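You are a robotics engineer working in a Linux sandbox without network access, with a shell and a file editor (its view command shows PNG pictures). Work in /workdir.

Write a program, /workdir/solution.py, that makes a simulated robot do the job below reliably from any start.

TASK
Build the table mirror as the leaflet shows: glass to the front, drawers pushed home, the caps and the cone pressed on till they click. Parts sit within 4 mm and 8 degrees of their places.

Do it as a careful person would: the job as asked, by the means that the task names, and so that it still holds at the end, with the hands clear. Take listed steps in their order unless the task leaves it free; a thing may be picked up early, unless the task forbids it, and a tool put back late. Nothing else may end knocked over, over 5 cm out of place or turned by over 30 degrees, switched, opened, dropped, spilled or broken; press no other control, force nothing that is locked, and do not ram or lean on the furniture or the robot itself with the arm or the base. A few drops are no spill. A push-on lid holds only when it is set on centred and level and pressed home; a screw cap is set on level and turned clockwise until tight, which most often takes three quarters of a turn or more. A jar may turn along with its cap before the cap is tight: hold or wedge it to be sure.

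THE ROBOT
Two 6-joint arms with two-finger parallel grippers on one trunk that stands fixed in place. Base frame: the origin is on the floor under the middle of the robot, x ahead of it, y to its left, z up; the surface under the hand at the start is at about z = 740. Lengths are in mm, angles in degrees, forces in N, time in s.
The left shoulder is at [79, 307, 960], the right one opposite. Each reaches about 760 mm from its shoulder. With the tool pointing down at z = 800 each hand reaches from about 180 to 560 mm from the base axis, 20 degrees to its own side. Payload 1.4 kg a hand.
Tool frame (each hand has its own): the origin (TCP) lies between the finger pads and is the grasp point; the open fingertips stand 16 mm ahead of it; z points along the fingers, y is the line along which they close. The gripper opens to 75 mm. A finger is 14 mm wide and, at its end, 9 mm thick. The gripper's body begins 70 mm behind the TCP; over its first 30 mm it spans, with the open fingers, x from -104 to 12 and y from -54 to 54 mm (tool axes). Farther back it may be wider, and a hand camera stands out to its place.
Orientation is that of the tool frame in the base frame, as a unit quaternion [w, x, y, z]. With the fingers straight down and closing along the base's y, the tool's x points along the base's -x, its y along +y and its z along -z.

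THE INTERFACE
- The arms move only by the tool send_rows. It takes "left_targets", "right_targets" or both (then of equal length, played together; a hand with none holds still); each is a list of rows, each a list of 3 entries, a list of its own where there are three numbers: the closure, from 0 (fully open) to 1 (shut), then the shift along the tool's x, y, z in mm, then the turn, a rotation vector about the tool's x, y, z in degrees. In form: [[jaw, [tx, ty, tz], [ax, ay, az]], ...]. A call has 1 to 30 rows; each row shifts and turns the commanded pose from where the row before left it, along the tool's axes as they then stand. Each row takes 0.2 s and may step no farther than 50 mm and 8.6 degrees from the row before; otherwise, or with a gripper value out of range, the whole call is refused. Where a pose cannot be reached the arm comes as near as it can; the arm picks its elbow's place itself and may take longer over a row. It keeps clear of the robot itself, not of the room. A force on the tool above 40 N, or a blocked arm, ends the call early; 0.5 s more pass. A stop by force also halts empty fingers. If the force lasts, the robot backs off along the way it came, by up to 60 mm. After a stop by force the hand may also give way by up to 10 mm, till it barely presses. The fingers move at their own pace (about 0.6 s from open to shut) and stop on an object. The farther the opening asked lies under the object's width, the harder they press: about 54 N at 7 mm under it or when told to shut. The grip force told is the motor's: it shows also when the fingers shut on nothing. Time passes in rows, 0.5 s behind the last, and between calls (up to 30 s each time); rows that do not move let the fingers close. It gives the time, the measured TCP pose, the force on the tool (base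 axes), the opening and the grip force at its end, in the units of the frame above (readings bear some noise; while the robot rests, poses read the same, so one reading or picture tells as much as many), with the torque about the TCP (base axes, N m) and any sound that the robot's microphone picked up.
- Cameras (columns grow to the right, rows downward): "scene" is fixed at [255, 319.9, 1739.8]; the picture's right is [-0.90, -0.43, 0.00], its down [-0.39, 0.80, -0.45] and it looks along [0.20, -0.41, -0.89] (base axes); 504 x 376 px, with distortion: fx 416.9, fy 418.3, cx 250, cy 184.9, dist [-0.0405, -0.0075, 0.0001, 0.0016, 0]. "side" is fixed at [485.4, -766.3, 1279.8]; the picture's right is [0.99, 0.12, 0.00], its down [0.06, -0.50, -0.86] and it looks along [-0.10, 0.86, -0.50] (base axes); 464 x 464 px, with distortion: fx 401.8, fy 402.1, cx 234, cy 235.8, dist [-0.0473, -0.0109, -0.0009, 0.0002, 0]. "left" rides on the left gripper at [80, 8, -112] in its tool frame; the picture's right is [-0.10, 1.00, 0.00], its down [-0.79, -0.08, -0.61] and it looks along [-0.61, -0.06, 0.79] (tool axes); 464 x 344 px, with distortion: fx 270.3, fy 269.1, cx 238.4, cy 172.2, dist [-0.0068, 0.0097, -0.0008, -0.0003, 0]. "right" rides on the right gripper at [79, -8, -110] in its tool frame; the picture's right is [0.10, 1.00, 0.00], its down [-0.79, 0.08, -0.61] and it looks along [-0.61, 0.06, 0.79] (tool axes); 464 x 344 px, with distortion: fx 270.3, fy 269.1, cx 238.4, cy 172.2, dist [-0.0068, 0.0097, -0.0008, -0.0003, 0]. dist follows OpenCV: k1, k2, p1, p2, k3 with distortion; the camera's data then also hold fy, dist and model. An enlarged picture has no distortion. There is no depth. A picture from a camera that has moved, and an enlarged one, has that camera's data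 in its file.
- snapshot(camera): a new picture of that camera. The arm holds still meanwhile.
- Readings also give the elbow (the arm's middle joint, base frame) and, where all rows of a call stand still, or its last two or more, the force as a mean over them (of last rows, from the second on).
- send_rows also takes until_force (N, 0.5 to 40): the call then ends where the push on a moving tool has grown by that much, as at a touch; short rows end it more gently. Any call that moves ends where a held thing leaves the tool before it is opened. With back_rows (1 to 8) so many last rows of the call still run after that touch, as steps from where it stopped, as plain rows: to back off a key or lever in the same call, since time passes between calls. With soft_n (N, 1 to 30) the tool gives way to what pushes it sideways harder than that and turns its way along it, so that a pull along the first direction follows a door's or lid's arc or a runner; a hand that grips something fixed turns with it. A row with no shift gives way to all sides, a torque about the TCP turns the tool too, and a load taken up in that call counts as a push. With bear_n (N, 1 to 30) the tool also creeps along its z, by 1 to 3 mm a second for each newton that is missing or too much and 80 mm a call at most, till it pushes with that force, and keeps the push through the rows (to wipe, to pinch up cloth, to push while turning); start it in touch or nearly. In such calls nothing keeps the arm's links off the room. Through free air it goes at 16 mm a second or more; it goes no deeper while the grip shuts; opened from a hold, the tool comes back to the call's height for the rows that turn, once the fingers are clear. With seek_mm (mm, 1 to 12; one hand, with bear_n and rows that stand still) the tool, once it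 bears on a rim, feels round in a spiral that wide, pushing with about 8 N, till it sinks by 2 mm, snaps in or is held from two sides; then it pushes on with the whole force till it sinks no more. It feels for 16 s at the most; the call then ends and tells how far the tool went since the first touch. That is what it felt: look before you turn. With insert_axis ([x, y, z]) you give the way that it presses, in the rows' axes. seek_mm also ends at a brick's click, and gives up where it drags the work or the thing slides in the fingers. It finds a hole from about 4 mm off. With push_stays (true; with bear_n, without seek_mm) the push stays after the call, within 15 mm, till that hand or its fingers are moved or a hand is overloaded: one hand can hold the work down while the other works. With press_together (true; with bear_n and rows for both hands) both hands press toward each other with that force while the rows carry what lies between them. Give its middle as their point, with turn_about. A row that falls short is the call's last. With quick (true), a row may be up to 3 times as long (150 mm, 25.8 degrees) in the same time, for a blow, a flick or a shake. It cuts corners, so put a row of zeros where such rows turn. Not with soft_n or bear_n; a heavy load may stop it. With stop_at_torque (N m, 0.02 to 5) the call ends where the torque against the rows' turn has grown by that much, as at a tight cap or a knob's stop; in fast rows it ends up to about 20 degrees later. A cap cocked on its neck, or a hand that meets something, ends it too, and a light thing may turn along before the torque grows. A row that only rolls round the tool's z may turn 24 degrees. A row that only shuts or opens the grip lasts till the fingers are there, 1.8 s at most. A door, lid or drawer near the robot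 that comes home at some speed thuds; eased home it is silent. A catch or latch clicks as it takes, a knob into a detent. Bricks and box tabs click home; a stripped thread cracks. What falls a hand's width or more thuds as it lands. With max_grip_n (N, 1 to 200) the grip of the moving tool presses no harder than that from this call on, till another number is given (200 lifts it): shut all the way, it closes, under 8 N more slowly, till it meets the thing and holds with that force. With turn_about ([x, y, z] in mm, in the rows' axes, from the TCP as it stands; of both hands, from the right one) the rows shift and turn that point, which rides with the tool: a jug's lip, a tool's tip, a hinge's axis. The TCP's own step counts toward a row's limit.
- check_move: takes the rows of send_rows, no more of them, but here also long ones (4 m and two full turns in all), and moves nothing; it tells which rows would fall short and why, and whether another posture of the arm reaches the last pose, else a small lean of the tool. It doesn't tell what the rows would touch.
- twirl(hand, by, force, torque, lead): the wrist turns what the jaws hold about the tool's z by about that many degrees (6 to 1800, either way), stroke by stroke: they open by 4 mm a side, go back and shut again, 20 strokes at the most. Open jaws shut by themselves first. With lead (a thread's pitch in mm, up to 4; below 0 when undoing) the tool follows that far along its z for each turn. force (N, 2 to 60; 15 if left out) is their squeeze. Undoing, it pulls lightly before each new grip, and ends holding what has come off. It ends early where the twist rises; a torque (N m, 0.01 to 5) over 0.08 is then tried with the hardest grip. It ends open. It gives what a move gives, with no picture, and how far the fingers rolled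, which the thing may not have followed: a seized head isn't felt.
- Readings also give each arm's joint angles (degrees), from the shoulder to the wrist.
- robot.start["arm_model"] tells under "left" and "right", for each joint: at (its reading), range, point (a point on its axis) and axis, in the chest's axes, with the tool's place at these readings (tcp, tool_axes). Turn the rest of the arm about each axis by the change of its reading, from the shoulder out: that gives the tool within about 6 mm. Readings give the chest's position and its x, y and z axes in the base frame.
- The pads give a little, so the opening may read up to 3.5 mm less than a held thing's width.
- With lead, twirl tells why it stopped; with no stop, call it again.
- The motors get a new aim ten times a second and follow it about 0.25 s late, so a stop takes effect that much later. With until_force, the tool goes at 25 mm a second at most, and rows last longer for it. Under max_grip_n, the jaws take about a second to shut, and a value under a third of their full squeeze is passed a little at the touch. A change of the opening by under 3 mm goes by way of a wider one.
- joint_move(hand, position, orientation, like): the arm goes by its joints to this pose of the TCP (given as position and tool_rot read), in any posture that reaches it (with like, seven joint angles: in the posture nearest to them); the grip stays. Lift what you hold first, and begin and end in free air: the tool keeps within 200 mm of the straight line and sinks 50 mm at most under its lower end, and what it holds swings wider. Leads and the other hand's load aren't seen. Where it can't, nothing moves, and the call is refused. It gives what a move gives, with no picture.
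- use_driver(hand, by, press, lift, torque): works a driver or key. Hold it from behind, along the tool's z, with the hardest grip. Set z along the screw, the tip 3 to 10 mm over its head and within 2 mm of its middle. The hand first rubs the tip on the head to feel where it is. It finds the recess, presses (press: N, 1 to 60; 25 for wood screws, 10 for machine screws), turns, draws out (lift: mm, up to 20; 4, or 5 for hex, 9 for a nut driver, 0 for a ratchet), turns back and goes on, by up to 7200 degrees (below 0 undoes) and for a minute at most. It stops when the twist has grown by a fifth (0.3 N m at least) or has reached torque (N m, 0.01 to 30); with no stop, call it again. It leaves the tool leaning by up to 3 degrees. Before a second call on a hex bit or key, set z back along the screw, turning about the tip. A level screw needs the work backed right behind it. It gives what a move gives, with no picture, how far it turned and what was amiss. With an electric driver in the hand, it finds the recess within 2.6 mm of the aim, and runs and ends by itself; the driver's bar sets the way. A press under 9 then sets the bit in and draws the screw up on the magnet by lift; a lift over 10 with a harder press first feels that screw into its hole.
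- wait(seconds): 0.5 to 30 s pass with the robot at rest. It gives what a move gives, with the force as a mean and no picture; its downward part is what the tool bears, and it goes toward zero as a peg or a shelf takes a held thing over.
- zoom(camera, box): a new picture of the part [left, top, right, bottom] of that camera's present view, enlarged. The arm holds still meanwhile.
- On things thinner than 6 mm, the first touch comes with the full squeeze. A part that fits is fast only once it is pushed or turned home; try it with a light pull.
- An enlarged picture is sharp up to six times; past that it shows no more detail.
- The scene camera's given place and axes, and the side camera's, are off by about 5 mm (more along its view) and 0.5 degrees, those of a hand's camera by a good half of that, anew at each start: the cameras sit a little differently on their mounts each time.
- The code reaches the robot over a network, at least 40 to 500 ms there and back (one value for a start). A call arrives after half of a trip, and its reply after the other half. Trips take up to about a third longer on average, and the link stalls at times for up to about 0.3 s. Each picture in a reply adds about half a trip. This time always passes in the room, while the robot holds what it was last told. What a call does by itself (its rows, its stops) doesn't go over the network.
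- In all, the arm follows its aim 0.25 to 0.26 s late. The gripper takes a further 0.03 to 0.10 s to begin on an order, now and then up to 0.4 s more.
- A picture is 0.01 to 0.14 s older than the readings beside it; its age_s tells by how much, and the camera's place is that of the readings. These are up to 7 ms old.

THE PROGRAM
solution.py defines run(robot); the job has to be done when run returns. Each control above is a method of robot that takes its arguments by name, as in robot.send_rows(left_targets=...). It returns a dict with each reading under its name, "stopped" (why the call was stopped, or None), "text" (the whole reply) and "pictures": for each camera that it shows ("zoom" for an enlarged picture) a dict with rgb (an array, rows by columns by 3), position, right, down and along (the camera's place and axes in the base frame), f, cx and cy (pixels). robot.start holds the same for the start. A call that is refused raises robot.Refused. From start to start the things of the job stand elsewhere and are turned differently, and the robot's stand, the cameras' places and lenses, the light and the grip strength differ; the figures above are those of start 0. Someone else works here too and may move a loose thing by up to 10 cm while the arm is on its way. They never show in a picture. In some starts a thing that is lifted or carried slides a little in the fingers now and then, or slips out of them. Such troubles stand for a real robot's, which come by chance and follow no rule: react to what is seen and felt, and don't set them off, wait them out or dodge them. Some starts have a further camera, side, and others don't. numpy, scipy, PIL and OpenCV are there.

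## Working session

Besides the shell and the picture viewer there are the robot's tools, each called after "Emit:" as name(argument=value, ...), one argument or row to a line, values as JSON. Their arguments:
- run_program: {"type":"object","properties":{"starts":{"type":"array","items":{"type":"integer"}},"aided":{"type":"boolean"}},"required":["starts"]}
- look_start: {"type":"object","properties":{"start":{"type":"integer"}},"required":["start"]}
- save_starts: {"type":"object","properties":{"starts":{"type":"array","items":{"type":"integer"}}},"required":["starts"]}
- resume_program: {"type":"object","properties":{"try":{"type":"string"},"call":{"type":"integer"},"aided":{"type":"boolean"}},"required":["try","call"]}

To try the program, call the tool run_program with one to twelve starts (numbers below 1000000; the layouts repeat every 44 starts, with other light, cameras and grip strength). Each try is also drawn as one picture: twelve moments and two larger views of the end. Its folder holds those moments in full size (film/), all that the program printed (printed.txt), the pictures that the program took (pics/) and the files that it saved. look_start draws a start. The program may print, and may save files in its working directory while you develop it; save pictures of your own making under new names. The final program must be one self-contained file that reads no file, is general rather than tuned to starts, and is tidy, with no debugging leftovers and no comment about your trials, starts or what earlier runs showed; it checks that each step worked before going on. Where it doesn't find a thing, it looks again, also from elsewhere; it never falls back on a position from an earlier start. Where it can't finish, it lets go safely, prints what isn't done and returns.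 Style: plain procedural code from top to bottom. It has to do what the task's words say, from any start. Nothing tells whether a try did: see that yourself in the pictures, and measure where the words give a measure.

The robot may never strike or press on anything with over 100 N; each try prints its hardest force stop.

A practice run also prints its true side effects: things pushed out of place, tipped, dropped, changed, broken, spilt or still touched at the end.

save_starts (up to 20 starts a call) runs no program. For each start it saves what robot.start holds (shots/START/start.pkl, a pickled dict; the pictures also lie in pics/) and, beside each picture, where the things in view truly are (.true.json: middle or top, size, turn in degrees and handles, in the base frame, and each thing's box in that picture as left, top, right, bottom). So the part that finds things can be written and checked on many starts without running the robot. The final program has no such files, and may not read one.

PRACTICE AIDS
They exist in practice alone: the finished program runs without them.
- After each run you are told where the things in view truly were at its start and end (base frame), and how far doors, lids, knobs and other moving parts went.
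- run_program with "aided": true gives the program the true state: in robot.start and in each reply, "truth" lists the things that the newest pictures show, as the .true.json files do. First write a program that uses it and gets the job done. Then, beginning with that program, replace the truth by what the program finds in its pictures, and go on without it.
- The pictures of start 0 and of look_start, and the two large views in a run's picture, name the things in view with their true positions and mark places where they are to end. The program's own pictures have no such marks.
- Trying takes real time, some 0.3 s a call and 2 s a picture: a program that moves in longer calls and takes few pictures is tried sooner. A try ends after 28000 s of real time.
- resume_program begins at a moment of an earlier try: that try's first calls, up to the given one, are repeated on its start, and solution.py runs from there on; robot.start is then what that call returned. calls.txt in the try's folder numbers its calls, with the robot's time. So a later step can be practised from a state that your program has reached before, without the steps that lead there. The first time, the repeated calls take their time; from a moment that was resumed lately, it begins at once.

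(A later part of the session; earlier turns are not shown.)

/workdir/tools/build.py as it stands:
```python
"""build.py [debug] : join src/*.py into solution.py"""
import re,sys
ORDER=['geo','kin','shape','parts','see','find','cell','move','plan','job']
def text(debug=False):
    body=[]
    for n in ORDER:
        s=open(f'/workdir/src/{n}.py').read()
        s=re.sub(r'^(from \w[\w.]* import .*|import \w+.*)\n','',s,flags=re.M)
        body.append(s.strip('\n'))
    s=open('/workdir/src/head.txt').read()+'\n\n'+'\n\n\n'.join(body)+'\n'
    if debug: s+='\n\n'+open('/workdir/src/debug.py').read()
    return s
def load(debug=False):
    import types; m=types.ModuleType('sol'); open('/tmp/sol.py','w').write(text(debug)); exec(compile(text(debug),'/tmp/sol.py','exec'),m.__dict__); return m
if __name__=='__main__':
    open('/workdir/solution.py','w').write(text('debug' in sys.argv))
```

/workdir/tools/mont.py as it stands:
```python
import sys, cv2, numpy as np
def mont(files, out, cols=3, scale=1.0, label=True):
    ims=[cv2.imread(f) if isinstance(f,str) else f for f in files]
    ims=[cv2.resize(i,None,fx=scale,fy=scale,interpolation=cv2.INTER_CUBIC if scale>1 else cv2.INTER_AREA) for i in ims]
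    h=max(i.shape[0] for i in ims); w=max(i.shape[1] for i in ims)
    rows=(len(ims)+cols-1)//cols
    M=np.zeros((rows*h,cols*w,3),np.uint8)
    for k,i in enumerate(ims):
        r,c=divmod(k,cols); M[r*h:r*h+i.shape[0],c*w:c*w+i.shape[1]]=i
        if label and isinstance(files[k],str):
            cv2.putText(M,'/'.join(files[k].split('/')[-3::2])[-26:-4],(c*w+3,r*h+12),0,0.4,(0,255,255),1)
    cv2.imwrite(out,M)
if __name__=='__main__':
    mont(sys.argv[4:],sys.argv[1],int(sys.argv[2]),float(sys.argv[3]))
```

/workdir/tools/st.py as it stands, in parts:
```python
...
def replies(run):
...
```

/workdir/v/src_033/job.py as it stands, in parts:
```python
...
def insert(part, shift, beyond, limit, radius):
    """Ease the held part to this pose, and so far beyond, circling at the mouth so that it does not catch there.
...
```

View /workdir/v/m.png

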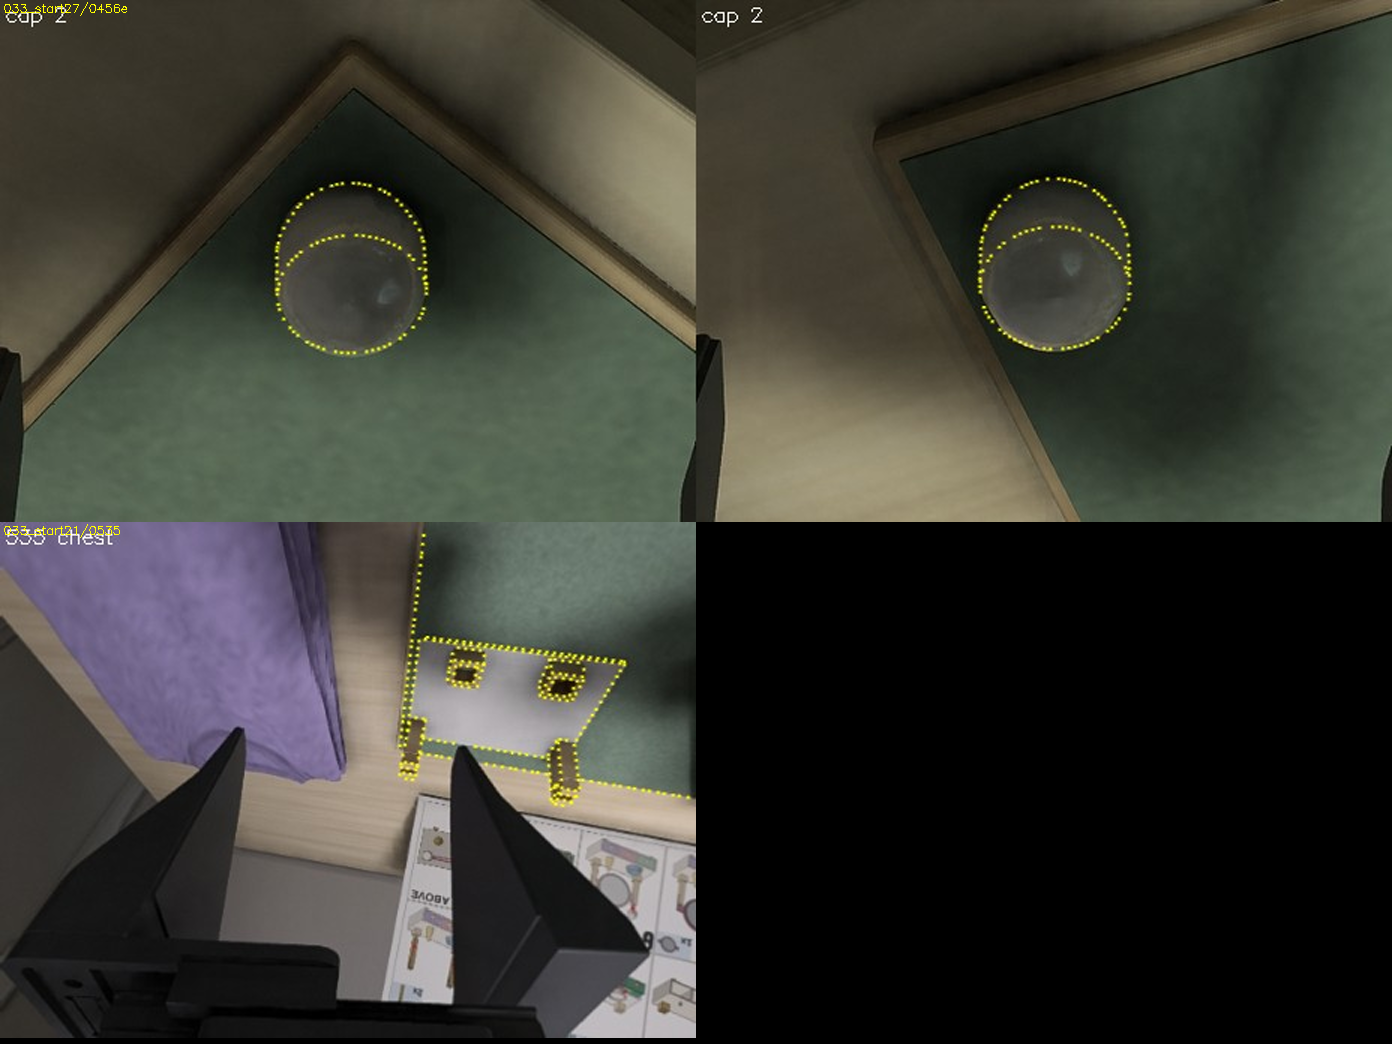

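```bash
cd /workdir; sed -n '/^\[518\] APPROACH/,/^\[536\]/p' runs/033_start21/debug.txt | cut -c1-200; sed -n '/^\[469\]/,/^\[476\]/p' runs/033_start21/debug.txt | cut -c1-200; cat tools/st.py; cat src/parts.py
```

```text
[518] APPROACH t=1608
[519]   l 30 d[185.5  10.6 211.4]  p[268.9 -10.  979.9] F[ 2.1 -2.5  0.5] gap 25.4 
[520]   l 12 d[ 31.1 -44.1  11.2]  p[317.5 -29.  992.2] F[-1.   2.  -1.2] gap 25.1 
[520] TROUBLE the right hand has no free way
[520] RECOVER t=1623
[521]   r 0 d0 {'seconds': 1.0} p[ 154.4 -365.9  995.7] F[0.  0.7 0.7] gap 75.2 
[521] SURVEY t=1627
[522]   l 30 d[-206.9  222.9    1.3]  p[ 335.   264.1 1019.1] F[ 1.1 -0.7  0.5] gap 25.1 
[523]   l 30 d[-186.2  -43.5  -20.4]  p[ 185.1  370.8 1006. ] F[1.4 0.4 1.2] gap 25.1 
[524]   l 7 d[-27.6  -9.2  -8.3]  p[156.  367.  998.2] F[ 0.6 -0.1  0. ] gap 25.1 
[529] STOCK missing [] chest est [375.6  47.8 785. ] y-153.4 t0.0
[529] NEXT_STEP t=1648
[529] BRING cap 1 t=1648
[529] APPROACH t=1648
[530]   l 30 d[  80.6 -148.9   12.6]  p[ 304.   305.6 1017.7] F[-0.5  0.5 -0.6] gap 25.1 
[531]   l 30 d[-148.8 -237.   -38.8]  p[348.1  37.2 999.9] F[-0.1 -0.9  0.5] gap 25.1 
[532]   l 6 d[-38.5 -58.4 -10. ]  p[320.2 -26.5 991.7] F[-1.7  2.1 -1.9] gap 25.1 
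[533]   r 30 d[ 27.6 177.1 -20.2]  p[ 210.5 -256.1  982.9] F[0.5 0.2 1.1] gap 75.2 
[534]   r 16 d[-37.4 135.5  14.6]  p[ 210.5 -256.1  982.9] F[-0.5 -1.1  0.5] gap 75.2 
[535] LOOK r chest hidden fix [0.1 0.6 0. ] m 261/322 0.00(0.00,0.00,0)
[535] TROUBLE the place for the cap 1 is not where it was
[535] RECOVER t=1691
[536]   r 0 d0 {'seconds': 1.0} p[ 210.5 -256.1  982.9] F[ 0.  -0.3  0. ] gap 75.2 
[469] LOOK l cap 2 found fix [-0.2  0.1  0. ] m 254/313
[469]    cap 2 moved [-0.  -0.1 -0.   0.  -0.  -0. ] inchest [187.8  71.7  -0.2] r[  0.3  -0.  153.4]
[470]   l 2 d[-1.6  0.2 -7.5]  p[ 233.8 -114.7  767.3] F[ 1.7 -1.9 -0.1] gap 46.5 
[471]   l 1 d[0. 0. 0.] {'max_grip_n': 40} p[ 233.3 -115.1  767.1] F[ 1.4 -1.4  0.2] gap 25.7 
[472]   l 3 d[ 1.5  0.6 20.8]  p[ 234.7 -114.6  786.5] F[ 0.   1.4 -0.3] gap 25.7 
[472] APPROACH t=1468
[472] TROUBLE the left hand has no free way
[472] RECOVER t=1468
[473]   r 0 d0 {'seconds': 1.0} p[ 152.4 -364.6 1000.2] F[ 0.6  0.4 -0.3] gap 19.6 
[474]   l 1 d[0. 0. 0.]  p[ 234.8 -114.9  786.7] F[ 0.   0.1 -0.3] gap 25.7 
[475]   l 1 d[-0.1  0.5  1.2]  p[ 234.7 -113.3  787.2] F[ 0.7 -0.8 -0.7] gap 25.7 
[476]   l 10 d[ 0.7  0.4 89.9]  p[ 235.2 -112.6  877.3] F[-0.5  0.9 -1.5] gap 25.7 
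"""at(run, n): module with the state of a run after call n, whose robot replays the recorded replies"""
import sys,os,pickle; sys.path.insert(0,'/workdir/tools')
os.environ['REPLAY']='1'
import build, numpy as np, cv2
from mont import mont
_R={}
def replies(run):
    if run not in _R:
        out=[]
        with open(f'/workdir/runs/{run}/replies.pkl','rb') as f:
            out.append((None,None,pickle.load(f)))
            try:
                while True: out.append(pickle.load(f))
            except EOFError: pass
        _R[run]=out
    return _R[run]
class Robot:
    class Refused(Exception): pass
    def __init__(s,run,n):
        s.R=replies(run); s.n=n
        s.start=next(r[2] for r in s.R[n::-1] if 'left_position' in r[2])
    def __getattr__(s,control):
        def f(**kw):
            s.n+=1; c,k,r=s.R[s.n]
            assert c==control,(s.n,c,control)
            return dict(r,pictures={c:dict(p,rgb=cv2.imdecode(p['rgb'],1)) for c,p in r.get('pictures',{}).items()})
        return f
os.makedirs('/tmp/w',exist_ok=True)
m=build.load(True)
m._say=lambda *a:print(*a)
def at(run,n):
    os.chdir('/tmp/w')
    m.restore(Robot(run,n),run,n)
    m._D['last']=next((r[2]['truth'] for r in replies(run)[n::-1] if r[2].get('truth')),[])
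    return m
def draw(view,things,others=(),scale=2,col=(0,255,255),sp=6,r=10):
    im=cv2.resize(view['rgb'][...,::-1],None,fx=scale,fy=scale,interpolation=cv2.INTER_CUBIC).copy()
    if things:
        for p in m.project(view,m.outline(view,things,others,spacing=sp)[0])[0]:
            q=(p+0.5)*scale-0.5
            cv2.circle(im,(int(q[0]*16),int(q[1]*16)),r,col,-1,cv2.LINE_AA,4)
    return im
def show(hand,scale=2,sp=7,r=14,out='/workdir/v/a.png',which=None,extra=()):
    T=m.tool_pose(hand)
    th=[m.thing(n) for n in m.PLACE]+m.load_of(hand,T)+list(extra); ot=[p+(1.0,) for p in m.gripper_at(T,m.read_gap(hand))]
    vs=m.JOB['views'] if which is None else [m.JOB['views'][which]]
    ims=[draw(v,th,ot,scale,sp=sp,r=r) for v in vs]
    h=min(len(i) for i in ims)
    cv2.imwrite(out,np.hstack([i[:h] for i in ims]))
from shape import *


# ---------------------------------------------------------------- the parts and the gripper
# Each part's origin is the middle of its foot (a drawer's: of its front's foot; the mirror's: its centre),
# with x to the right and y to the back as seen from its front.

TABLE_Z, FELT_Z = 740.0, 748.0
UP, FRONT = np.array([0, 0, 1.0]), np.array([0, -1.0, 0])
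CHEST_TOP, BAY_FLOOR, BAY_PITCH, BAY_SUNK = 52.3, 12.1, 64.0, 4.0
SOCKETS, RING, PEG = [(-74.1, 26.5), (74.1, 26.5)], (-40.1, -18.8), (50.1, -21.7)
POST_HEIGHT, FORK_DEPTH, TAB_HALF, CAP_DEPTH, DRAWER_LENGTH = 107.0, 32.0, 10.4, 9.0, 90.0
DRAWERS = {'green drawer': -BAY_PITCH, 'pink drawer': 0.0, 'purple drawer': BAY_PITCH}


def square(at, half, zs):
    return box((at[0] - half, at[0] + half), (at[1] - half, at[1] + half), zs)


def chest_shape():
    solids = [(box((-98, 98), (-50, 50), (9, CHEST_TOP)), 'white'),
              (turned([(3.8, CHEST_TOP), (3.8, CHEST_TOP + 7.2)], PEG, 12), 'white')]
    solids += [(square(at, 11.2, (CHEST_TOP, 74.2)), 'gold') for at in SOCKETS]
    lines = [(quad((x - 30.15, x + 30.15), (-50,), (11.9, 49.6)), FRONT) for x in DRAWERS.values()]
    lines += [(square(at, 8.5, (74.2,))[[0, 1, 3, 2]], UP) for at in SOCKETS]
    outward = circle(1, 0, n=32)
    for radius, facing in ((25.2, outward), (22.9, -outward)):
        lines += [(circle(radius, CHEST_TOP + 4, RING, 32), UP), (circle(radius, CHEST_TOP, RING, 32), facing)]
    return dict(make_shape(solids, lines), feet=9.0)


def drawer_shape(colour):
    tray = np.vstack([box((-28.9, 28.9), (3, 87), (0, 31.2)), box((-28, 28), (DRAWER_LENGTH,), (2.5, 31.2))])
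    return make_shape([(box((-29, 29), (0, 3), (0, 34)), colour), (tray, colour),
                       (along_y(turned([(6.5, -13), (6.5, -6.7)], n=16), 17), 'gold'),
                       (along_y(turned([(3.4, -6.7), (3.4, 0)], n=12), 17), 'gold')],
                      [(quad((-26, 26), (3.3, DRAWER_LENGTH - 3), (31.2,)), UP), (box((-29, 29), (0,), (3,)), FRONT)],
                      skin_step=4)


def post_shape():
    fork = POST_HEIGHT - FORK_DEPTH
    tines = [np.vstack([box((-6.9, 6.9), (s * 3.1, s * 6.9), (fork, POST_HEIGHT - 3)),
                        box((-6.9, 6.9), (s * 5.7, s * 6.9), (POST_HEIGHT,))]) for s in (-1, 1)]
    return make_shape([(p, 'gold') for p in [square((0, 0), 6.9, (0, fork))] + tines], step=1.0, skin_step=3)


def mirror_shape():
    tabs = [(box((s * 55, s * 80.5), (-2.35, 2.35), (-TAB_HALF, TAB_HALF)), 'rose') for s in (-1, 1)]
    shape = make_shape([(along_y(turned([(56.6, -4.9), (56.6, 4.9)], n=48)), 'rose')] + tabs,
                       [(along_y(circle(51.1, -4.9, n=48)), FRONT)], skin_step=3)
    glass = (shape['skin'][:, 1] < -4.8) & (np.hypot(shape['skin'][:, 0], shape['skin'][:, 2]) < 52)
    shape['skin_colour'][glass] = ''
    return shape


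def stand_shape():
    solids = [(box((-83.7, 83.7), (-62, 62), (0, 3.5)), 'white')]
    for s in (-1, 1):
        xs = (s * 74.2 - 7.8, s * 74.2 + 7.8)
        solids += [(square((s * 40, -45), 13, (3.5, 21.6)), 'wood'), (box(xs, (32.2, 57.8), (3.5, 52)), 'wood'),
                   (box(xs, (32.2, 40.9), (52, 66)), 'wood'), (box(xs, (49.1, 57.8), (52, 66)), 'wood')]
    return make_shape(solids, [(square((s * 40, -45), 9, (21.6,))[[0, 1, 3, 2]], UP) for s in (-1, 1)])


def finger_shape(side):
    """A finger whose pad lies in y = 0; only its outline is trusted."""
    rings = [box((a, b), (0, side * y), (z,)) for z, a, b, y in (
        (14.6, -2.5, 5, 2.8), (12, -6.9, 7, 2.8), (-4, -19.5, 7.7, 4.4), (-24, -31.4, 8.6, 9.6), (-48, -48, 10, 18.9),
        (-68, -66, 11, 21))]
    heel = box((-102, 11), (0, side * 21), (-68, -52))
    shape = make_shape([(np.vstack(pair), 'black') for pair in zip(rings, rings[1:])] + [(heel, '')], step=1.0)
    shape['sharp'][:] = False
    return edges_beyond(shape, 2, -44)


def finger_hull(side):
    """The space that a finger keeps for itself: it touches things as if its hollow back were filled."""
    return make_shape([(np.vstack([box((-8, 7), (0, side * 8), (15,)), box((-100, 11), (0, side * 21), (-68, -57))]), '')],
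                      step=4, skin_step=30)


def all_shapes():
    shapes = {name: drawer_shape(name.split()[0]) for name in DRAWERS}
    shapes.update(
        chest=chest_shape(), post=post_shape(), mirror=mirror_shape(), stand=stand_shape(),
        board=make_shape([(box((-296.8, 296.8), (-146.8, 146.8), (-0.1, 0)), 'felt')], step=3, skin_step=15),
        cap=make_shape([(turned([(13.2, 0), (13.4, 12), (11.4, 17.5), (8.3, 20.2), (2, 22)]), 'white')], step=1, skin_step=2),
        cone=make_shape([(turned([(11.9, 0), (11.95, 8.8), (2.2, 49.2)]), 'yellow')], step=1, skin_step=2),
        dish=make_shape([(turned([(22.05, 0.1), (22.05, 15.8)], n=32), 'blue')], [(circle(19, 15.8, n=32), UP)], 1, 3),
        palm=make_shape([(box((-104, 9), (-54, 54), (-100, -68)), ''), (square((-44, 0), 30, (-205, -100)), '')],
                        step=5, skin_step=30),
        bracket=make_shape([(box((-14, 85), (-14, 14), (-132, -120)), '')], step=5, skin_step=30),
        camera=make_shape([(square((0, 0), 13, (-26, 0)), '')], step=5),
        fingers=(finger_shape(1), finger_shape(-1)), hulls=(finger_hull(1), finger_hull(-1)),
        ledge=edges_beyond(make_shape([(box((0, 162.5), (-430, 430), (800, 860)), '')], step=4, skin_step=500), 0, 162),
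        trunk=make_shape([(box((-150, 160), (-430, 430), (800, 860)), '')]
                         + [(turned([(48, 860), (48, 1010)], (60, y), 12), '') for y in (-300, 300)], step=200, skin_step=500))
    return shapes


SHAPES = all_shapes()


ROUND = ('dish', 'cone', 'cap')
SEATS = {'cone': [pose(PEG + (CHEST_TOP,))], 'dish': [pose(RING + (CHEST_TOP,))],
         'post': [pose(at + (CHEST_TOP,)) for at in SOCKETS],
         'mirror': [pose((0, SOCKETS[0][1], CHEST_TOP + POST_HEIGHT - FORK_DEPTH + TAB_HALF))],
         'cap': [pose(at + (CHEST_TOP + POST_HEIGHT - CAP_DEPTH,)) for at in SOCKETS],
         **{name: [pose((x, BAY_SUNK - 50, BAY_FLOOR))] for name, x in DRAWERS.items()}}
ABOUT = pose(turn=(0, 0, 180))
STAND_SEATS = {'mirror': [pose((0, 45, 64))], 'post': [pose((x, -45, 3.5)) for x in (-40, 40)]}
TOPS = {'chest': CHEST_TOP, 'stand': 3.5}     # what a part may fall on
# colour, width and height of the patch that gives a thing away
PATCHES = {'chest': ('white', 100, 45), 'stand': ('white', 110, 4), 'drawer': (None, 60, 18), 'dish': ('blue', 40, 9),
           'cone': ('yellow', 22, 18), 'cap': ('white', 24, 13), 'post': ('gold', 50, 10), 'mirror': ('rose', 120, 10)}
# the turns from upright in which a part may lie after a fall
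FALLEN = {'drawer': [(0, 90, 0), (0, -90, 0), (180, 0, 0), (-90, 0, 0)], 'dish': [(90, 0, 0)], 'cone': [(103.5, 0, 0)],
          'cap': [(90, 0, 0), (180, 0, 0)], 'post': [(90, 0, 0), (0, 90, 0)], 'mirror': [(90, 0, 0), (-90, 0, 0)]}


def kind_of(name):
    return name.rstrip(' 12').split()[-1]


def shape_of(name):
    return SHAPES[name.rstrip(' 12')]


def seats_of(name):
    """Where on the chest a part belongs."""
    return SEATS[name.rstrip(' 12')]


def gripper_at(T, gap, fingers='fingers'):
    """The two fingers and the palm as (shape, pose)."""
    return [(SHAPES[fingers][0], T @ pose((0, gap / 2, 0))), (SHAPES[fingers][1], T @ pose((0, -gap / 2, 0))),
            (SHAPES['palm'], T)]
```

```bash
cd /workdir; cat src/plan.py; cat src/kin.py
```

```text
from move import *


# ---------------------------------------------------------------- choosing hand, grip and place

DRAWER_OUT = 42.0     # how far a drawer still stands out when the fingers let go of it
CLEAR = 7.0           # how far before its seat's mouth a part is lined up
DEPTH = {'drawer': DRAWER_LENGTH - DRAWER_OUT, 'cone': 7.2, 'dish': 4.0, 'post': 22.0, 'mirror': FORK_DEPTH, 'cap': CAP_DEPTH}


def grip(at, heading, pitch, width, cost, seats=True, back=48):
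    """A way to hold a part, with the pads' middle at a point of it; the hand stands back so far to look."""
    return {'G': tool_down(at, heading, pitch) @ pose((0, 0, -3)), 'pitch': pitch, 'width': width, 'cost': cost,
            'seats': seats, 'back': pose((0, 0, -back))}


def tips_of(pitch):
    """The fingers' lowest corner, from the pads' middle."""
    return apply(tool_down((0, 0, 0), 0, pitch), (7 * np.sign(pitch), 0, 13))


def grips_of(kind):
    if kind == 'chest':
        return [grip(at + (68,), heading, pitch, 22.4, abs(pitch - 10) / 30 + (heading % 180 == 0) * 0.6)
                for at in SOCKETS for heading in (0, 90, 180, 270) for pitch in (-12, 0, 12, 24, 36)]
    if kind == 'drawer':
        return ([grip((0, 4 + pitch / 4, 21), 90, pitch, 58, abs(pitch - 30) / 20 + max(21 - pitch, 0) / 3, back=72 - pitch / 3)
                 for pitch in range(-6, 45, 6)]
                + [grip((0, y, 17), heading, pitch, 58, abs(pitch - 15) / 30 + abs(y - 45) / 60, False)
                   for y in (18, 45, 72) for heading in (90, -90) for pitch in (-12, 0, 15, 30, 40)]
                + [grip(at, heading + turn, pitch, 3, 3, False) for turn in (0, 180) for pitch in (0, 15, 30, 40)
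                   for at, heading in (((0, 88.5, 24), 0), ((-27.5, 45, 24), 90), ((27.5, 45, 24), 90))])
    if kind == 'post':
        return [grip((0, 0, 66), heading, pitch, 13.8, abs(pitch - 24) / 20 + heading / 900)
                for heading in (0, 90) for pitch in (0, 12, 24, 36, 48)]
    if kind == 'mirror':
        return [grip(rot((0, side * angle, 0)) @ (0, 0, 46), 90 + 90 * side, pitch, 9.8, abs(angle) / 40 + (pitch < 0) * 0.5)
                for side in (-1, 1) for pitch, angle in ((-30, 0), (-30, -25), (-15, 0), (0, 0), (15, 0), (30, 0), (30, 25),
                                                         (45, 20), (45, 40), (56, 40))]
    tips, width = {'dish': (6.5, 44.2), 'cone': (3.5, 23.8), 'cap': (2.0, 26.6)}[kind]
    return [grip((0, 0, tips) - tips_of(pitch) * (pitch > 25, 0, 1), 0, pitch, width, abs(pitch - 12) / 25)
            for pitch in (-12, -5, 3, 12, 22, 30, 37, 44)]


GRIPS = {kind_of(name): grips_of(kind_of(name)) for name in PARTS}


# where a part that lies anyhow is taken, and the directions across it, each as long as it is wide
SPANS = {'dish': ((0, 0, 9), circle(44, 0)), 'cone': ((0, 0, 5), circle(23.7, 0)), 'cap': ((0, 0, 7), circle(26.5, 0)),
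         'post': ((0, 0, 58), [(13.8, 0, 0), (-13.8, 0, 0), (0, 13.8, 0), (0, -13.8, 0)]),
         'drawer': ((0, 42, 16), [(58, 0, 0), (-58, 0, 0), (0, 0, 31.2), (0, 0, -31.2)])}


def rough_grips(name):
    """The ways in reach to take a part however it lies: across it, with the fingertips just clear of what it lies on."""
    part, ways = PLACE[name], []
    at, spans = SPANS.get(kind_of(name), (None, []))
    for span in spans:
        y, width = part[:3, :3] @ unit(span), np.linalg.norm(span)
        for pitch in range(-40, 57, 8) if abs(y[2]) < 0.4 else ():
            T = tool_down(apply(part, at), np.degrees(np.arctan2(-y[0], y[1])), pitch, np.degrees(np.arcsin(y[2])))
            T = shifted(T @ pose((0, 0, -3)), 5 * UP)
            if any(np.isfinite(reach_cost(hand, [T, T])) for hand in SIDE):
                fingers = gripper_at(T, width + 20, 'hulls')[:2]
                room = min(over_ground(fingers), room_round(fingers, set(PLACE) - set(TOPS)))
                ways.append(dict(grip(at, 0, pitch, width, abs(pitch - 8) / 30 + 8 * abs(y[2]), kind_of(name) == 'post'),
                                 G=inv(part) @ shifted(T, np.clip(3.5 - room, 0, 8) * UP)))
    return ways


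def twins(name):
    """The turns of a part that leave it the same."""
    step = 15 if kind_of(name) in ROUND else 180 if kind_of(name) == 'post' else 360
    return np.array([pose(turn=(0, 0, yaw)) for yaw in range(0, 360, step)])


def pick_turns(name):
    """The turns in which a part may be taken, with their costs.

    The mirror may rock into the grip; a small part may be taken aslant, and then higher up for the lower finger's sake.
    """
    leans = np.array({'mirror': (0, 5, 9, 12, 15), 'cone': (0, -10, 10), 'cap': (0, -10, 10)}.get(kind_of(name), (0,)))
    rise = 0.4 * UP * (name != 'mirror')
    turns = np.array([twin @ pose(rise * abs(lean), (lean, 0, 0)) for lean in leans for twin in twins(name)])
    return turns, np.repeat((leans / 6) ** 2, len(twins(name)))


def lift_of(name, T):
    """The shift that frees a part at pose T."""
    if name == 'mirror':
        return T[..., :3, 2] * np.where(T[..., 2, 3:] > FELT_Z + 100, FORK_DEPTH + CLEAR, 22)
    return UP * (27 if kind_of(name) == 'post' else 20)


def opening(name, way):
    return min(75, way['width'] + (38 if name == 'mirror' else 20))


def along(T, shift):
    out = np.array(T)
    out[..., :3, 3] += shift
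    return out


def reach_cost(hand, poses):
    """Cost of coming near the joints' limits or the trunk, and of a stretched arm, which is unsteady."""
    joints = [joints_for(hand, T) for T in poses]
    margin = np.min([margin_of(q) for q in joints], axis=0)
    stretch = np.maximum(44 - np.minimum(joints[0][..., 2], joints[1][..., 2]), 0)
    corners = np.array([ARM[hand]['mount'][:, 3], (11, -58, -62, 1), (11, 58, -62, 1), (12, 0, 0, 1)]).T
    by_trunk = tool_down((250, 60 * SIDE[hand], 790), 0, 10)
    misread = max(((by_trunk - forward(hand, joints_for(hand, by_trunk))) @ corners)[0].mean() - 3, 0)
    room = np.min([np.maximum(T[..., 0, :] @ corners - misread - (190, 176, 176, 176), T[..., 2, :] @ corners - 873).min(axis=-1)
                   for T in poses], axis=0)
    cost = (np.maximum(14 - margin, 0) ** 2 + np.maximum(14 - room, 0) ** 2 + 1.5 * stretch ** 2) / 40
    return np.where((margin > 0) & (room > 0), cost, np.inf)


def stops_of(part, way, shift):
    """Tool poses at a part's pose (or poses): holding it, with it shifted clear, and standing back from it."""
    T = part @ way['G']
    return T, along(T, shift), T @ way['back']


def room_cost(room):
    return np.inf if room < 2.5 else max(14 - room, 0) ** 2 / 25


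def out_of_sight(hand, T, spot, but):
    """Whether another thing stands between the spot and the camera of the hand at T."""
    eye = apply(T, ARM[hand]['mount'][:3, 3])
    return any(hidden_by(shape, at, eye, spot[None], grow)[0] for shape, at, grow in screens(but, 4.0))


def pick_room(hand, name, way, part):
    stops = stops_of(part, way, lift_of(name, part))
    room = min(min(room_round(hand_at(hand, T, gap), [name]), arm_room(hand, T), trunk_room(hand, T),
                   over_ground(hand_at(hand, T, 0)[2:]) - 6)
               for T, gap in zip(stops + stops[:1], (opening(name, way), way['width'], opening(name, way), way['width'])))
    return min(room, 6) if out_of_sight(hand, stops[2], stops[0][:3, 3], [name]) else room


def place_room(hand, name, way, part, shift, onto):
    stops, shape = stops_of(part, way, shift), shape_of(name)
    hands = [hand_at(hand, T, min(75, way['width'] + 10)) for T in stops]
    room = min(min(room_round(pieces[2:], [name]), arm_room(hand, T, [name]), trunk_room(hand, T), over_ground(pieces[2:]) - 6,
                   room_round(pieces[:2], [name] + onto), room_round(pieces[:2], [name]) + 7 * bool(onto))
               for T, pieces in zip(stops, hands))
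    room = min(room, room_round([(shape, part), (shape, along(part, shift))], [name, *(onto + list(SEATED) if onto else ['stand'] * (name == 'mirror'))]))
    screened = out_of_sight(hand, stops[1], part[:3, 3] + shift, [name] + ['chest', 'post 1', 'post 2'] * bool(onto))
    return min(room, 4) if screened else room


def reach_table(name, parts, shift, ways):
    """Cost of reaching each pose of a part with each hand and grip."""
    return np.array([[reach_cost(hand, stops_of(parts, way, shift)) for way in ways] for hand in SIDE])


def plan_carry(name, goals, costs, shift, onto=(), then=None, rough=False):
    """The best hand, grip, turn to take the part in and goal to bring it to (along -shift), or None.

    then gives a further cost for a goal; it is asked only about the promising ones.
    After troubles, chance has a say, so that the same one is not met again.
    """
    in_hand, rough = HELD.get('name') == name, rough or lies_flat(name)
    ways = [HELD['way']] if in_hand else rough_grips(name) if rough else GRIPS[kind_of(name)]
    ways = [way for way in ways if way['seats'] or not onto]
    if not ways or not len(goals):
        return None
    if in_hand:
        turns, taking = [np.eye(4)], np.array([[[0.0 if hand == HELD['hand'] else np.inf]] for hand in SIDE])
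    else:
        turns, turn_costs = (np.eye(4)[None], 0) if rough else pick_turns(name)
        starts = PLACE[name] @ turns
        taking = reach_table(name, starts, lift_of(name, starts), ways) + turn_costs + [[way['cost']] for way in ways]
        taking += np.random.default_rng(JOB['troubles']).random(taking.shape) * min(JOB['troubles'], 3)
    leaving = reach_table(name, goals, shift, ways) + costs
    checked, asked = set(), []
    while len(checked) < 400:
        total = taking.min(axis=2) + leaving.min(axis=2)
        h, w = np.unravel_index(total.argmin(), total.shape)
        hand, i, j = list(SIDE)[h], taking[h, w].argmin(), leaving[h, w].argmin()
        if np.isinf(total[h, w]):
            break
        if not in_hand and ('take', h, w, i) not in checked:
            checked.add(('take', h, w, i))
            taking[h, w, i] += room_cost(pick_room(hand, name, ways[w], starts[i]))
        elif ('leave', h, w, j) not in checked:
            checked.add(('leave', h, w, j))
            leaving[h, w, j] += room_cost(place_room(hand, name, ways[w], goals[j], shift, list(onto)))
        elif then and j not in asked:
            asked.append(j)
            further = max(then(goals[j]) - costs[j] - 1.5, 0)
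            leaving[:, :, alike(goals, goals[j], 0.1, 35)] += min(further, 5)
            leaving[:, :, j] += max(further - 5, 0)
            if len(asked) == 15:
                leaving[:, :, np.setdiff1d(np.arange(len(goals)), asked)] = np.inf
        else:
            return {'hand': hand, 'way': ways[w], 'turn': turns[i], 'goal': goals[j], 'cost': total[h, w]}
    return None


def free_room(name, poses, but=(), outline_pts=None):
    """How far a part at each pose would lie from the other things; below 0 where it is off the board."""
    cell, corner, board = 3.0, np.array([-420.0, -330.0]), inv(PLACE['board'])
    free = np.ones((220, 280), np.uint8)
    for other in PLACE:
        if other not in ('board', name, *but):
            pts = (apply(board @ PLACE[other], shape_of(other)['corners'])[:, :2] - corner) / cell
            cv2.fillConvexPoly(free, cv2.convexHull(pts.round().astype(np.int32)), 0)
    distance = np.minimum(cv2.distanceTransform(free, cv2.DIST_L2, 5), 300) * cell
    own = shape_of(name)['probes'] if outline_pts is None else outline_pts
    own = own[np.unique(np.round(apply(poses[0], own)[:, :2] / 12), axis=0, return_index=True)[1]]
    pts = ((board @ poses)[:, :2] @ np.c_[own, np.ones(len(own))].T).transpose(0, 2, 1)
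    i, j = np.clip((pts - corner) / cell, 0, (279, 219)).round().astype(int).transpose(2, 0, 1)
    off_board = (np.abs(pts) > (294, 144)).any(axis=(1, 2))
    return np.where(off_board & (outline_pts is None), -1, distance[j, i].min(axis=1))


def board_poses(step, yaws):
    spots = box(np.arange(-270, 271, step), np.arange(-120, 121, step), (0,))
    return PLACE['board'] @ np.array([pose(p, (0, 0, yaw)) for p in spots for yaw in yaws])


LANE = box(np.linspace(-110, 110, 20), np.linspace(-175, 55, 20), (0,))     # what the work needs round the chest


def lane_of(chest):
    return apply(chest, LANE)


def entry_of(name, seat):
    """Where the hand lets go of a part that goes to this seat, and the shift that has it clear of the seat."""
    clear = DEPTH[kind_of(name)] + CLEAR
    return (seat @ pose((0, -DRAWER_OUT - BAY_SUNK, 3)), FRONT * clear) if name in DRAWERS else (seat, UP * clear)


def work_costs(chests):
    """Cost of reaching all the open seats for each pose of the chest."""
    total = 0
    for name in [name for name in PARTS[1:] if name not in SEATED and name in PLACE]:
        ways = [way for way in GRIPS[kind_of(name)] if way['seats']]
        turns, turn_costs = pick_turns(name)
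        starts = PLACE[name] @ turns
        taking = (reach_table(name, starts, lift_of(name, starts), ways) + turn_costs).min(axis=2)
        if kind_of(name) not in STAND_SEATS or lies_flat(name):
            taking = np.minimum(taking, 5)
        entry, shift = entry_of(name, seats_of(name)[-name.endswith('2')])
        goals = chests[:, None] @ entry @ twins(name)[::1 + (kind_of(name) in ROUND)]
        leaving = reach_table(name, goals, chests[:, None, :3, :3] @ shift, ways).min(axis=3)
        total = total + np.minimum((leaving + (taking + [way['cost'] for way in ways])[:, :, None]).min(axis=(0, 1)), 60)
    return total


def askew(poses):
    """Cost of facing away from the robot."""
    return 3 * (1 + poses[:, 1, 0]) + 25 * np.maximum(poses[:, 1, 0] + 0.45, 0)


def chest_costs(poses):
    """How ill each pose of the chest suits the work: all seats should be in easy reach, with room in front."""
    room = free_room('chest', poses, ['dish', *SEATED])
    by_drawers = free_room('chest', poses, [name for name in PLACE if name not in DRAWERS or name in SEATED])
    lane = free_room('chest', poses, ['dish', *DRAWERS, *SEATED], LANE)
    in_front = sum(free_room('chest', poses, [n for n in PLACE if n != name or n in SEATED], LANE) < 3 for name in DRAWERS)
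    costs = np.where(room < 5, np.inf, np.maximum(22 - room, 0) ** 2 / 40 + np.maximum(45 - by_drawers, 0) ** 2 / 100
                     + (lane < 3) * 5 + 2 * in_front ** 2 + askew(poses)
                     + np.maximum(210 - poses[:, 0] @ (0, -185, 0, 1), 0) ** 2 / 40 * (not DONE >= set(DRAWERS)))
    chosen = np.argsort(costs)[:min(500, np.isfinite(costs).sum())]
    work = np.full(len(poses), np.inf)
    work[chosen] = work_costs(poses[chosen])
    return costs + work


def whereabouts(name):
    return held_pose() if HELD.get('name') == name else PLACE[name]


def spare_poses(name, avoid=None):
    """Free poses for putting a part by, on the board or in the stand, with their costs."""
    kind = kind_of(name)
    if kind == 'mirror':
        poses = np.array([PLACE['stand'] @ STAND_SEATS[kind][0] @ turn for turn in (np.eye(4), ABOUT) if 'stand' in PLACE]).reshape(-1, 4, 4)
        room = np.array([room_round([(shape_of(name), T)], [name, 'stand']) for T in poses])
    else:
        poses = board_poses(30, (0,) if kind in ROUND else range(0, 360, 30))
        room = free_room(name, poses, SEATED if name == 'chest' else ())
    middles = (poses @ np.r_[shape_of(name)['middle'], 1])[:, :3]
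    costs = np.maximum(30 - room, 0) ** 2 / 100 + np.linalg.norm(middles - middle_of(shape_of(name), whereabouts(name)), axis=1) / 150
    if avoid is not None and kind != 'mirror':
        distance = np.linalg.norm(middles[:, None, :2] - avoid[None, :, :2], axis=2).min(axis=1)
        costs += np.clip(shape_of(name)['radius'] + 22 - distance, 0, 40) / 2
    keep = room > 8
    return (poses[keep][:, None] @ twins(name)).reshape(-1, 4, 4), np.repeat(costs[keep], len(twins(name)))


RIGHTS_ITSELF = {'drawer': 42, 'dish': 45, 'cone': 24, 'cap': 30}     # the tilt from which a part falls back on its foot


def plan_rescue(name):
    """A plan to put a part by as upright as can be; else across the arm's reach, where the wrist can right it next."""
    shape, now, safe = shape_of(name), whereabouts(name), RIGHTS_ITSELF.get(kind_of(name), 0)
    tilt, axis = tilt_of(now), unit(np.cross(now[:3, 2], UP) + 0.05 * now[:3, 0])
    goals, costs = [], []
    for left in {min(angle, tilt) for angle in (0, safe / 2, safe, 100, 180)}:
        T = pose(turn=(tilt - left) * axis) @ now
        T = shifted(T, -np.r_[middle_of(shape, T)[:2], apply(T, shape['corners'])[:, 2].min()])
        poses = board_poses(40, range(0, 360, 15)) @ T
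        room = free_room(name, poses)
        poses, room = poses[room > 15], room[room > 15]
        outward = poses[:, :2, 3] - np.c_[np.full(len(poses), BASE_X), np.sign(poses[:, 1, 3]) * BASE_Y]
        reach, lengthwise = np.linalg.norm(outward, axis=1), np.abs(np.sum(unit(outward) * poses[:, :2, 2], axis=1))
        goals.append(poses)
        costs.append(np.maximum(60 - room, 0) ** 2 / 400 + np.abs(reach - 380) / 60
                     + (left / 15 if left <= safe else 10 + left / 30 + 6 * lengthwise))
    return plan_carry(name, np.vstack(goals), np.concatenate(costs), 20 * UP, rough=True)


def plan_detour(name, goals, costs, shift, onto=()):
    """A plan to put the part by where it can be taken again for one of the goals."""
    poses, spare_costs = spare_poses(name)
    if not len(poses) or lies_flat(name):
        return None
    ways = [way for way in GRIPS[kind_of(name)] if way['seats'] or not onto]
    onward = (reach_table(name, goals, shift, ways) + costs).min(axis=2) + [way['cost'] for way in ways]
    onward = (reach_table(name, poses, lift_of(name, poses), ways) + onward[:, :, None]).min(axis=(0, 1))
    if kind_of(name) in ROUND:
        onward = np.repeat(onward.reshape(-1, len(twins(name))).min(axis=1), len(twins(name)))

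    def then(spot):
        places, held = dict(PLACE), dict(HELD)
        PLACE[name] = spot
        HELD.clear()
        plan = plan_carry(name, goals, costs, shift, onto)
        PLACE.pop(name)
        PLACE.update(places)
        HELD.update(held)
        return plan['cost'] + spare_costs[np.abs(poses - spot).sum(axis=(1, 2)).argmin()] if plan else np.inf

    return plan_carry(name, poses, spare_costs + onward, 20 * UP, then=then)
from geo import *


# ---------------------------------------------------------------- arm kinematics

SIDE, OTHER = {'left': 1.0, 'right': -1.0}, {'left': 'right', 'right': 'left'}
BASE_X, BASE_Y, BASE_Z, SHOULDER_OUT = 60.0, 300.0, 960.0, 20.0
UPPER_ARM, FOREARM, WRIST_LINK = 264.0, (245.0, 60.0), 74.0
WRIST_IN_TOOL = np.array([-44.0, 0.0, -166.3])
JOINT_LOW = np.array([-148.0, -88.0, 23.0, -88.0, 2.0, -118.0])
JOINT_HIGH = np.array([173.0, 118.0, 175.0, 88.0, 178.0, 118.0])
TOOL_AT_REST = np.diag([-1.0, 1.0, -1.0])
PARKED = np.array([-35.0, -25.0, 120.0, 85.0, 90.0, 0.0])


def links(hand, q):
    """Frames of the six links, each at its joint, and then the tool's."""
    s = SIDE[hand]
    T1 = pose((BASE_X, s * BASE_Y, BASE_Z), (0, 0, -s * q[0]))
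    T2 = T1 @ pose((SHOULDER_OUT, 0, 0), (0, q[1], 0))
    T3 = T2 @ pose((0, 0, UPPER_ARM), (0, q[2] - 90, 0))
    T4 = T3 @ pose((FOREARM[0], 0, FOREARM[1]), (0, q[3] - 90, 0))
    T5 = T4 @ pose((0, 0, -WRIST_LINK), (s * (q[4] - 90), 0, 0))
    T6 = T5 @ pose(turn=(0, 0, s * q[5]))
    return [T1, T2, T3, T4, T5, T6, T6 @ pose(turn=(0, 180, 0)) @ pose(-WRIST_IN_TOOL)]


def forward(hand, q):
    return links(hand, q)[-1]


def inverse(hand, T):
    """Joint angles for a tool pose, or for an array of them; out of reach, the elbow's is past its limit."""
    s = SIDE[hand]
    x, y, z = np.moveaxis(T[..., :3, :3] @ WRIST_IN_TOOL + T[..., :3, 3] - (BASE_X, s * BASE_Y, BASE_Z), -1, 0)
    az = np.arctan2(y, x)
    M = T[..., :3, :3] @ TOOL_AT_REST
    ahead = np.cos(az) * M[..., 0, 2] + np.sin(az) * M[..., 1, 2]
    aside = np.cos(az)[..., None] * M[..., 1, :] - np.sin(az)[..., None] * M[..., 0, :]
    pitch = np.arctan2(ahead, M[..., 2, 2])
    lean = -np.arcsin(np.clip(aside[..., 2], -1, 1))
    spin = np.arctan2(aside[..., 0], aside[..., 1])
    r = np.hypot(x, y) + WRIST_LINK * np.sin(pitch) - SHOULDER_OUT
    h = z + WRIST_LINK * np.cos(pitch)
    fore = np.hypot(*FOREARM)
    c = (r * r + h * h - UPPER_ARM ** 2 - fore ** 2) / (2 * UPPER_ARM * fore)
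    bend = np.arccos(np.clip(c, -1, 1)) - 2 * np.maximum(c - 1, 0)
    q2 = np.arctan2(r, h) - np.arctan2(fore * np.sin(bend), UPPER_ARM + fore * np.cos(bend))
    q3 = bend + np.arctan2(FOREARM[1], FOREARM[0])
    q4 = wrap(pitch - q2 - q3 + np.pi, 2 * np.pi)
    return np.degrees(np.stack([-s * az, q2, q3, q4, np.pi / 2 + s * lean, s * spin], axis=-1))


def margin_of(q):
    """Degrees from the nearest joint limit."""
    return np.minimum(q - JOINT_LOW, JOINT_HIGH - q).min(axis=-1)
```

```bash
cd /workdir; cat > /tmp/a.py <<'E'
import sys; sys.path.insert(0,'/workdir/tools')
from st import *
R=replies('033_start21')
for n in (532,533,534):
    print(n,R[n][0],R[n][2]['text'][:900],'\n')
E
OMP_NUM_THREADS=1 python3 /tmp/a.py; cat > /tmp/b.py <<'E'
import sys,os,glob,pickle,re,collections
for d in sorted(glob.glob('/workdir/runs/03*_start*')):
    c=collections.Counter()
    try: f=open(d+'/replies.pkl','rb')
    except: continue
    pickle.load(f); n=0
    try:
        while True:
            k,kw,r=pickle.load(f); n+=1
            if k=='send_rows':
                t=r['text']
                for key in ('short','would meet','could not','other arm','cannot'):
                    if key in t: c[key]+=1; last=(n,t[max(0,t.find(key)-100):t.find(key)+150].replace('\n',' '))
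    except EOFError: pass
    print(d[-13:],dict(c),last if c else '')
E
python3 /tmp/b.py | cut -c1-400
```

```text
532 send_rows clock: 1040.9
left_position: [320.2, -26.5, 991.7]
left_tool_rot: [-0.002, 0.971, 0.211, 0.113]
left_force: [-1.7, 2.1, -1.9]
left_moment: [-0.01, 0.01, 0.02]
left_finger_gap: 25.1
left_gripper_force: 36.2
left_joint angles: [62.4, 27.7, 0.0, 70.5, 78.4, 102.5, -93.5]
left_elbow: [127.4, 174.3, 1192.8]
right_position: [154.3, -366.0, 995.7]
right_tool_rot: [0.001, 0.299, 0.954, 0.006]
right_force: [-1.0, 0.0, -0.8]
right_moment: [0.01, -0.02, 0.0]
right_finger_gap: 75.2
right_gripper_force: 0.1
right_joint angles: [-35.6, -24.7, 0.0, 120.2, 84.5, 89.3, -0.7]
right_elbow: [-12.6, -247.7, 1204.0]
left joints allow a turn about the tool's z of: [20.0, -80.0]
chest position: [0.1, -0.0, 960.1]
chest axes: [[1.0, 0.0, 0.0], [0.0, 1.0, 0.0], [0.0, 0.0, 1.0]] 

533 send_rows clock: 1047.3
left_position: [320.5, -27.1, 991.6]
left_tool_rot: [-0.001, 0.971, 0.211, 0.113]
left_force: [-0.7, 1.0, -0.8]
left_moment: [-0.01, -0.01, -0.04]
left_finger_gap: 25.1
left_gripper_force: 36.3
left_joint angles: [62.4, 27.9, 0.0, 70.3, 78.5, 102.5, -93.5]
left_elbow: [128.1, 171.7, 1193.1]
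right_position: [210.5, -256.1, 982.9]
right_tool_rot: [0.123, 0.04, 0.985, -0.116]
right_force: [0.5, 0.2, 1.1]
right_moment: [-0.02, 0.01, 0.02]
right_finger_gap: 75.2
right_gripper_force: 0.1
right_joint angles: [27.9, -23.3, 0.0, 122.1, 75.5, 108.7, 31.6]
right_elbow: [-13.3, -336.2, 1205.4]
right hand out of reach, approached as far as the arm can: row 24 (row 24: the arm would meet the other arm; short by 7.0 mm and 2.0 degrees)
right joints allow a turn about the tool's z of: [90.0, 0.0]
chest position: [0.1, -0.0, 960.1]
chest axes: [[1.0, 0.0, 0.0], [0.0, 1.0, 0.0], [0.0, 0.0, 1 

534 send_rows clock: 1048.4
left_position: [320.5, -27.1, 991.6]
left_tool_rot: [-0.001, 0.971, 0.211, 0.113]
left_force: [-0.1, 1.3, -0.3]
left_moment: [-0.04, -0.02, -0.01]
left_finger_gap: 25.1
left_gripper_force: 35.9
left_joint angles: [62.4, 27.9, 0.0, 70.3, 78.5, 102.5, -93.5]
left_elbow: [128.1, 171.7, 1193.1]
right_position: [210.5, -256.1, 982.9]
right_tool_rot: [0.123, 0.04, 0.985, -0.116]
right_force: [-0.5, -1.1, 0.5]
right_moment: [0.0, 0.03, -0.01]
right_finger_gap: 75.2
right_gripper_force: 0.1
right_joint angles: [27.9, -23.3, 0.0, 122.1, 75.5, 108.7, 31.6]
right_elbow: [-13.3, -336.2, 1205.4]
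right hand out of reach, approached as far as the arm can: row 1 (row 1: the arm would meet the other arm; short by 8.0 mm and 2.0 degrees)
right joints allow a turn about the tool's z of: [90.0, 0.0]
chest position: [0.1, -0.0, 960.1]
chest axes: [[1.0, 0.0, 0.0], [0.0, 1.0, 0.0], [0.0, 0.0, 1. 

/031_start102 {} 
/031_start104 {} 
s/031_start44 {} 
s/031_start49 {} 
s/031_start57 {} 
s/031_start60 {} 
s/031_start61 {} 
s/031_start63 {} 
/032_start104 {} 
/032_start148 {} 
s/032_start60 {} 
s/032_start88 {} 
s/032_start89 {} 
s/032_start90 {} 
s/032_start92 {} 
s/032_start94 {'short': 1, 'would meet': 1, 'other arm': 1} (396, '9.5] left hand out of reach, approached as far as the arm can: row 6 (row 6: the arm would meet the other arm; short by 10.0 mm and 0.0 degrees) right_position: [155.1, -365.4, 995.0] right_tool_rot: [0.0, 0.296, 0.955, 0.003] right_force: [0.0, 0.6,')
s/033_start20 {} 
s/033_start21 {'short': 18, 'would meet': 18, 'other arm': 18} (662, ".4] right hand out of reach, approached as far as the arm can: row 1 (row 1: the arm would meet the other arm; short by 8.0 mm and 2.0 degrees) right joints allow a turn about the tool's z of: [90.0, 0.0] chest position: [0.1, -0.0, 960.1] chest axes")
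s/033_start22 {} 
s/033_start23 {} 
s/033_start24 {} 
s/033_start25 {} 
s/033_start26 {} 
s/033_start27 {} 
```

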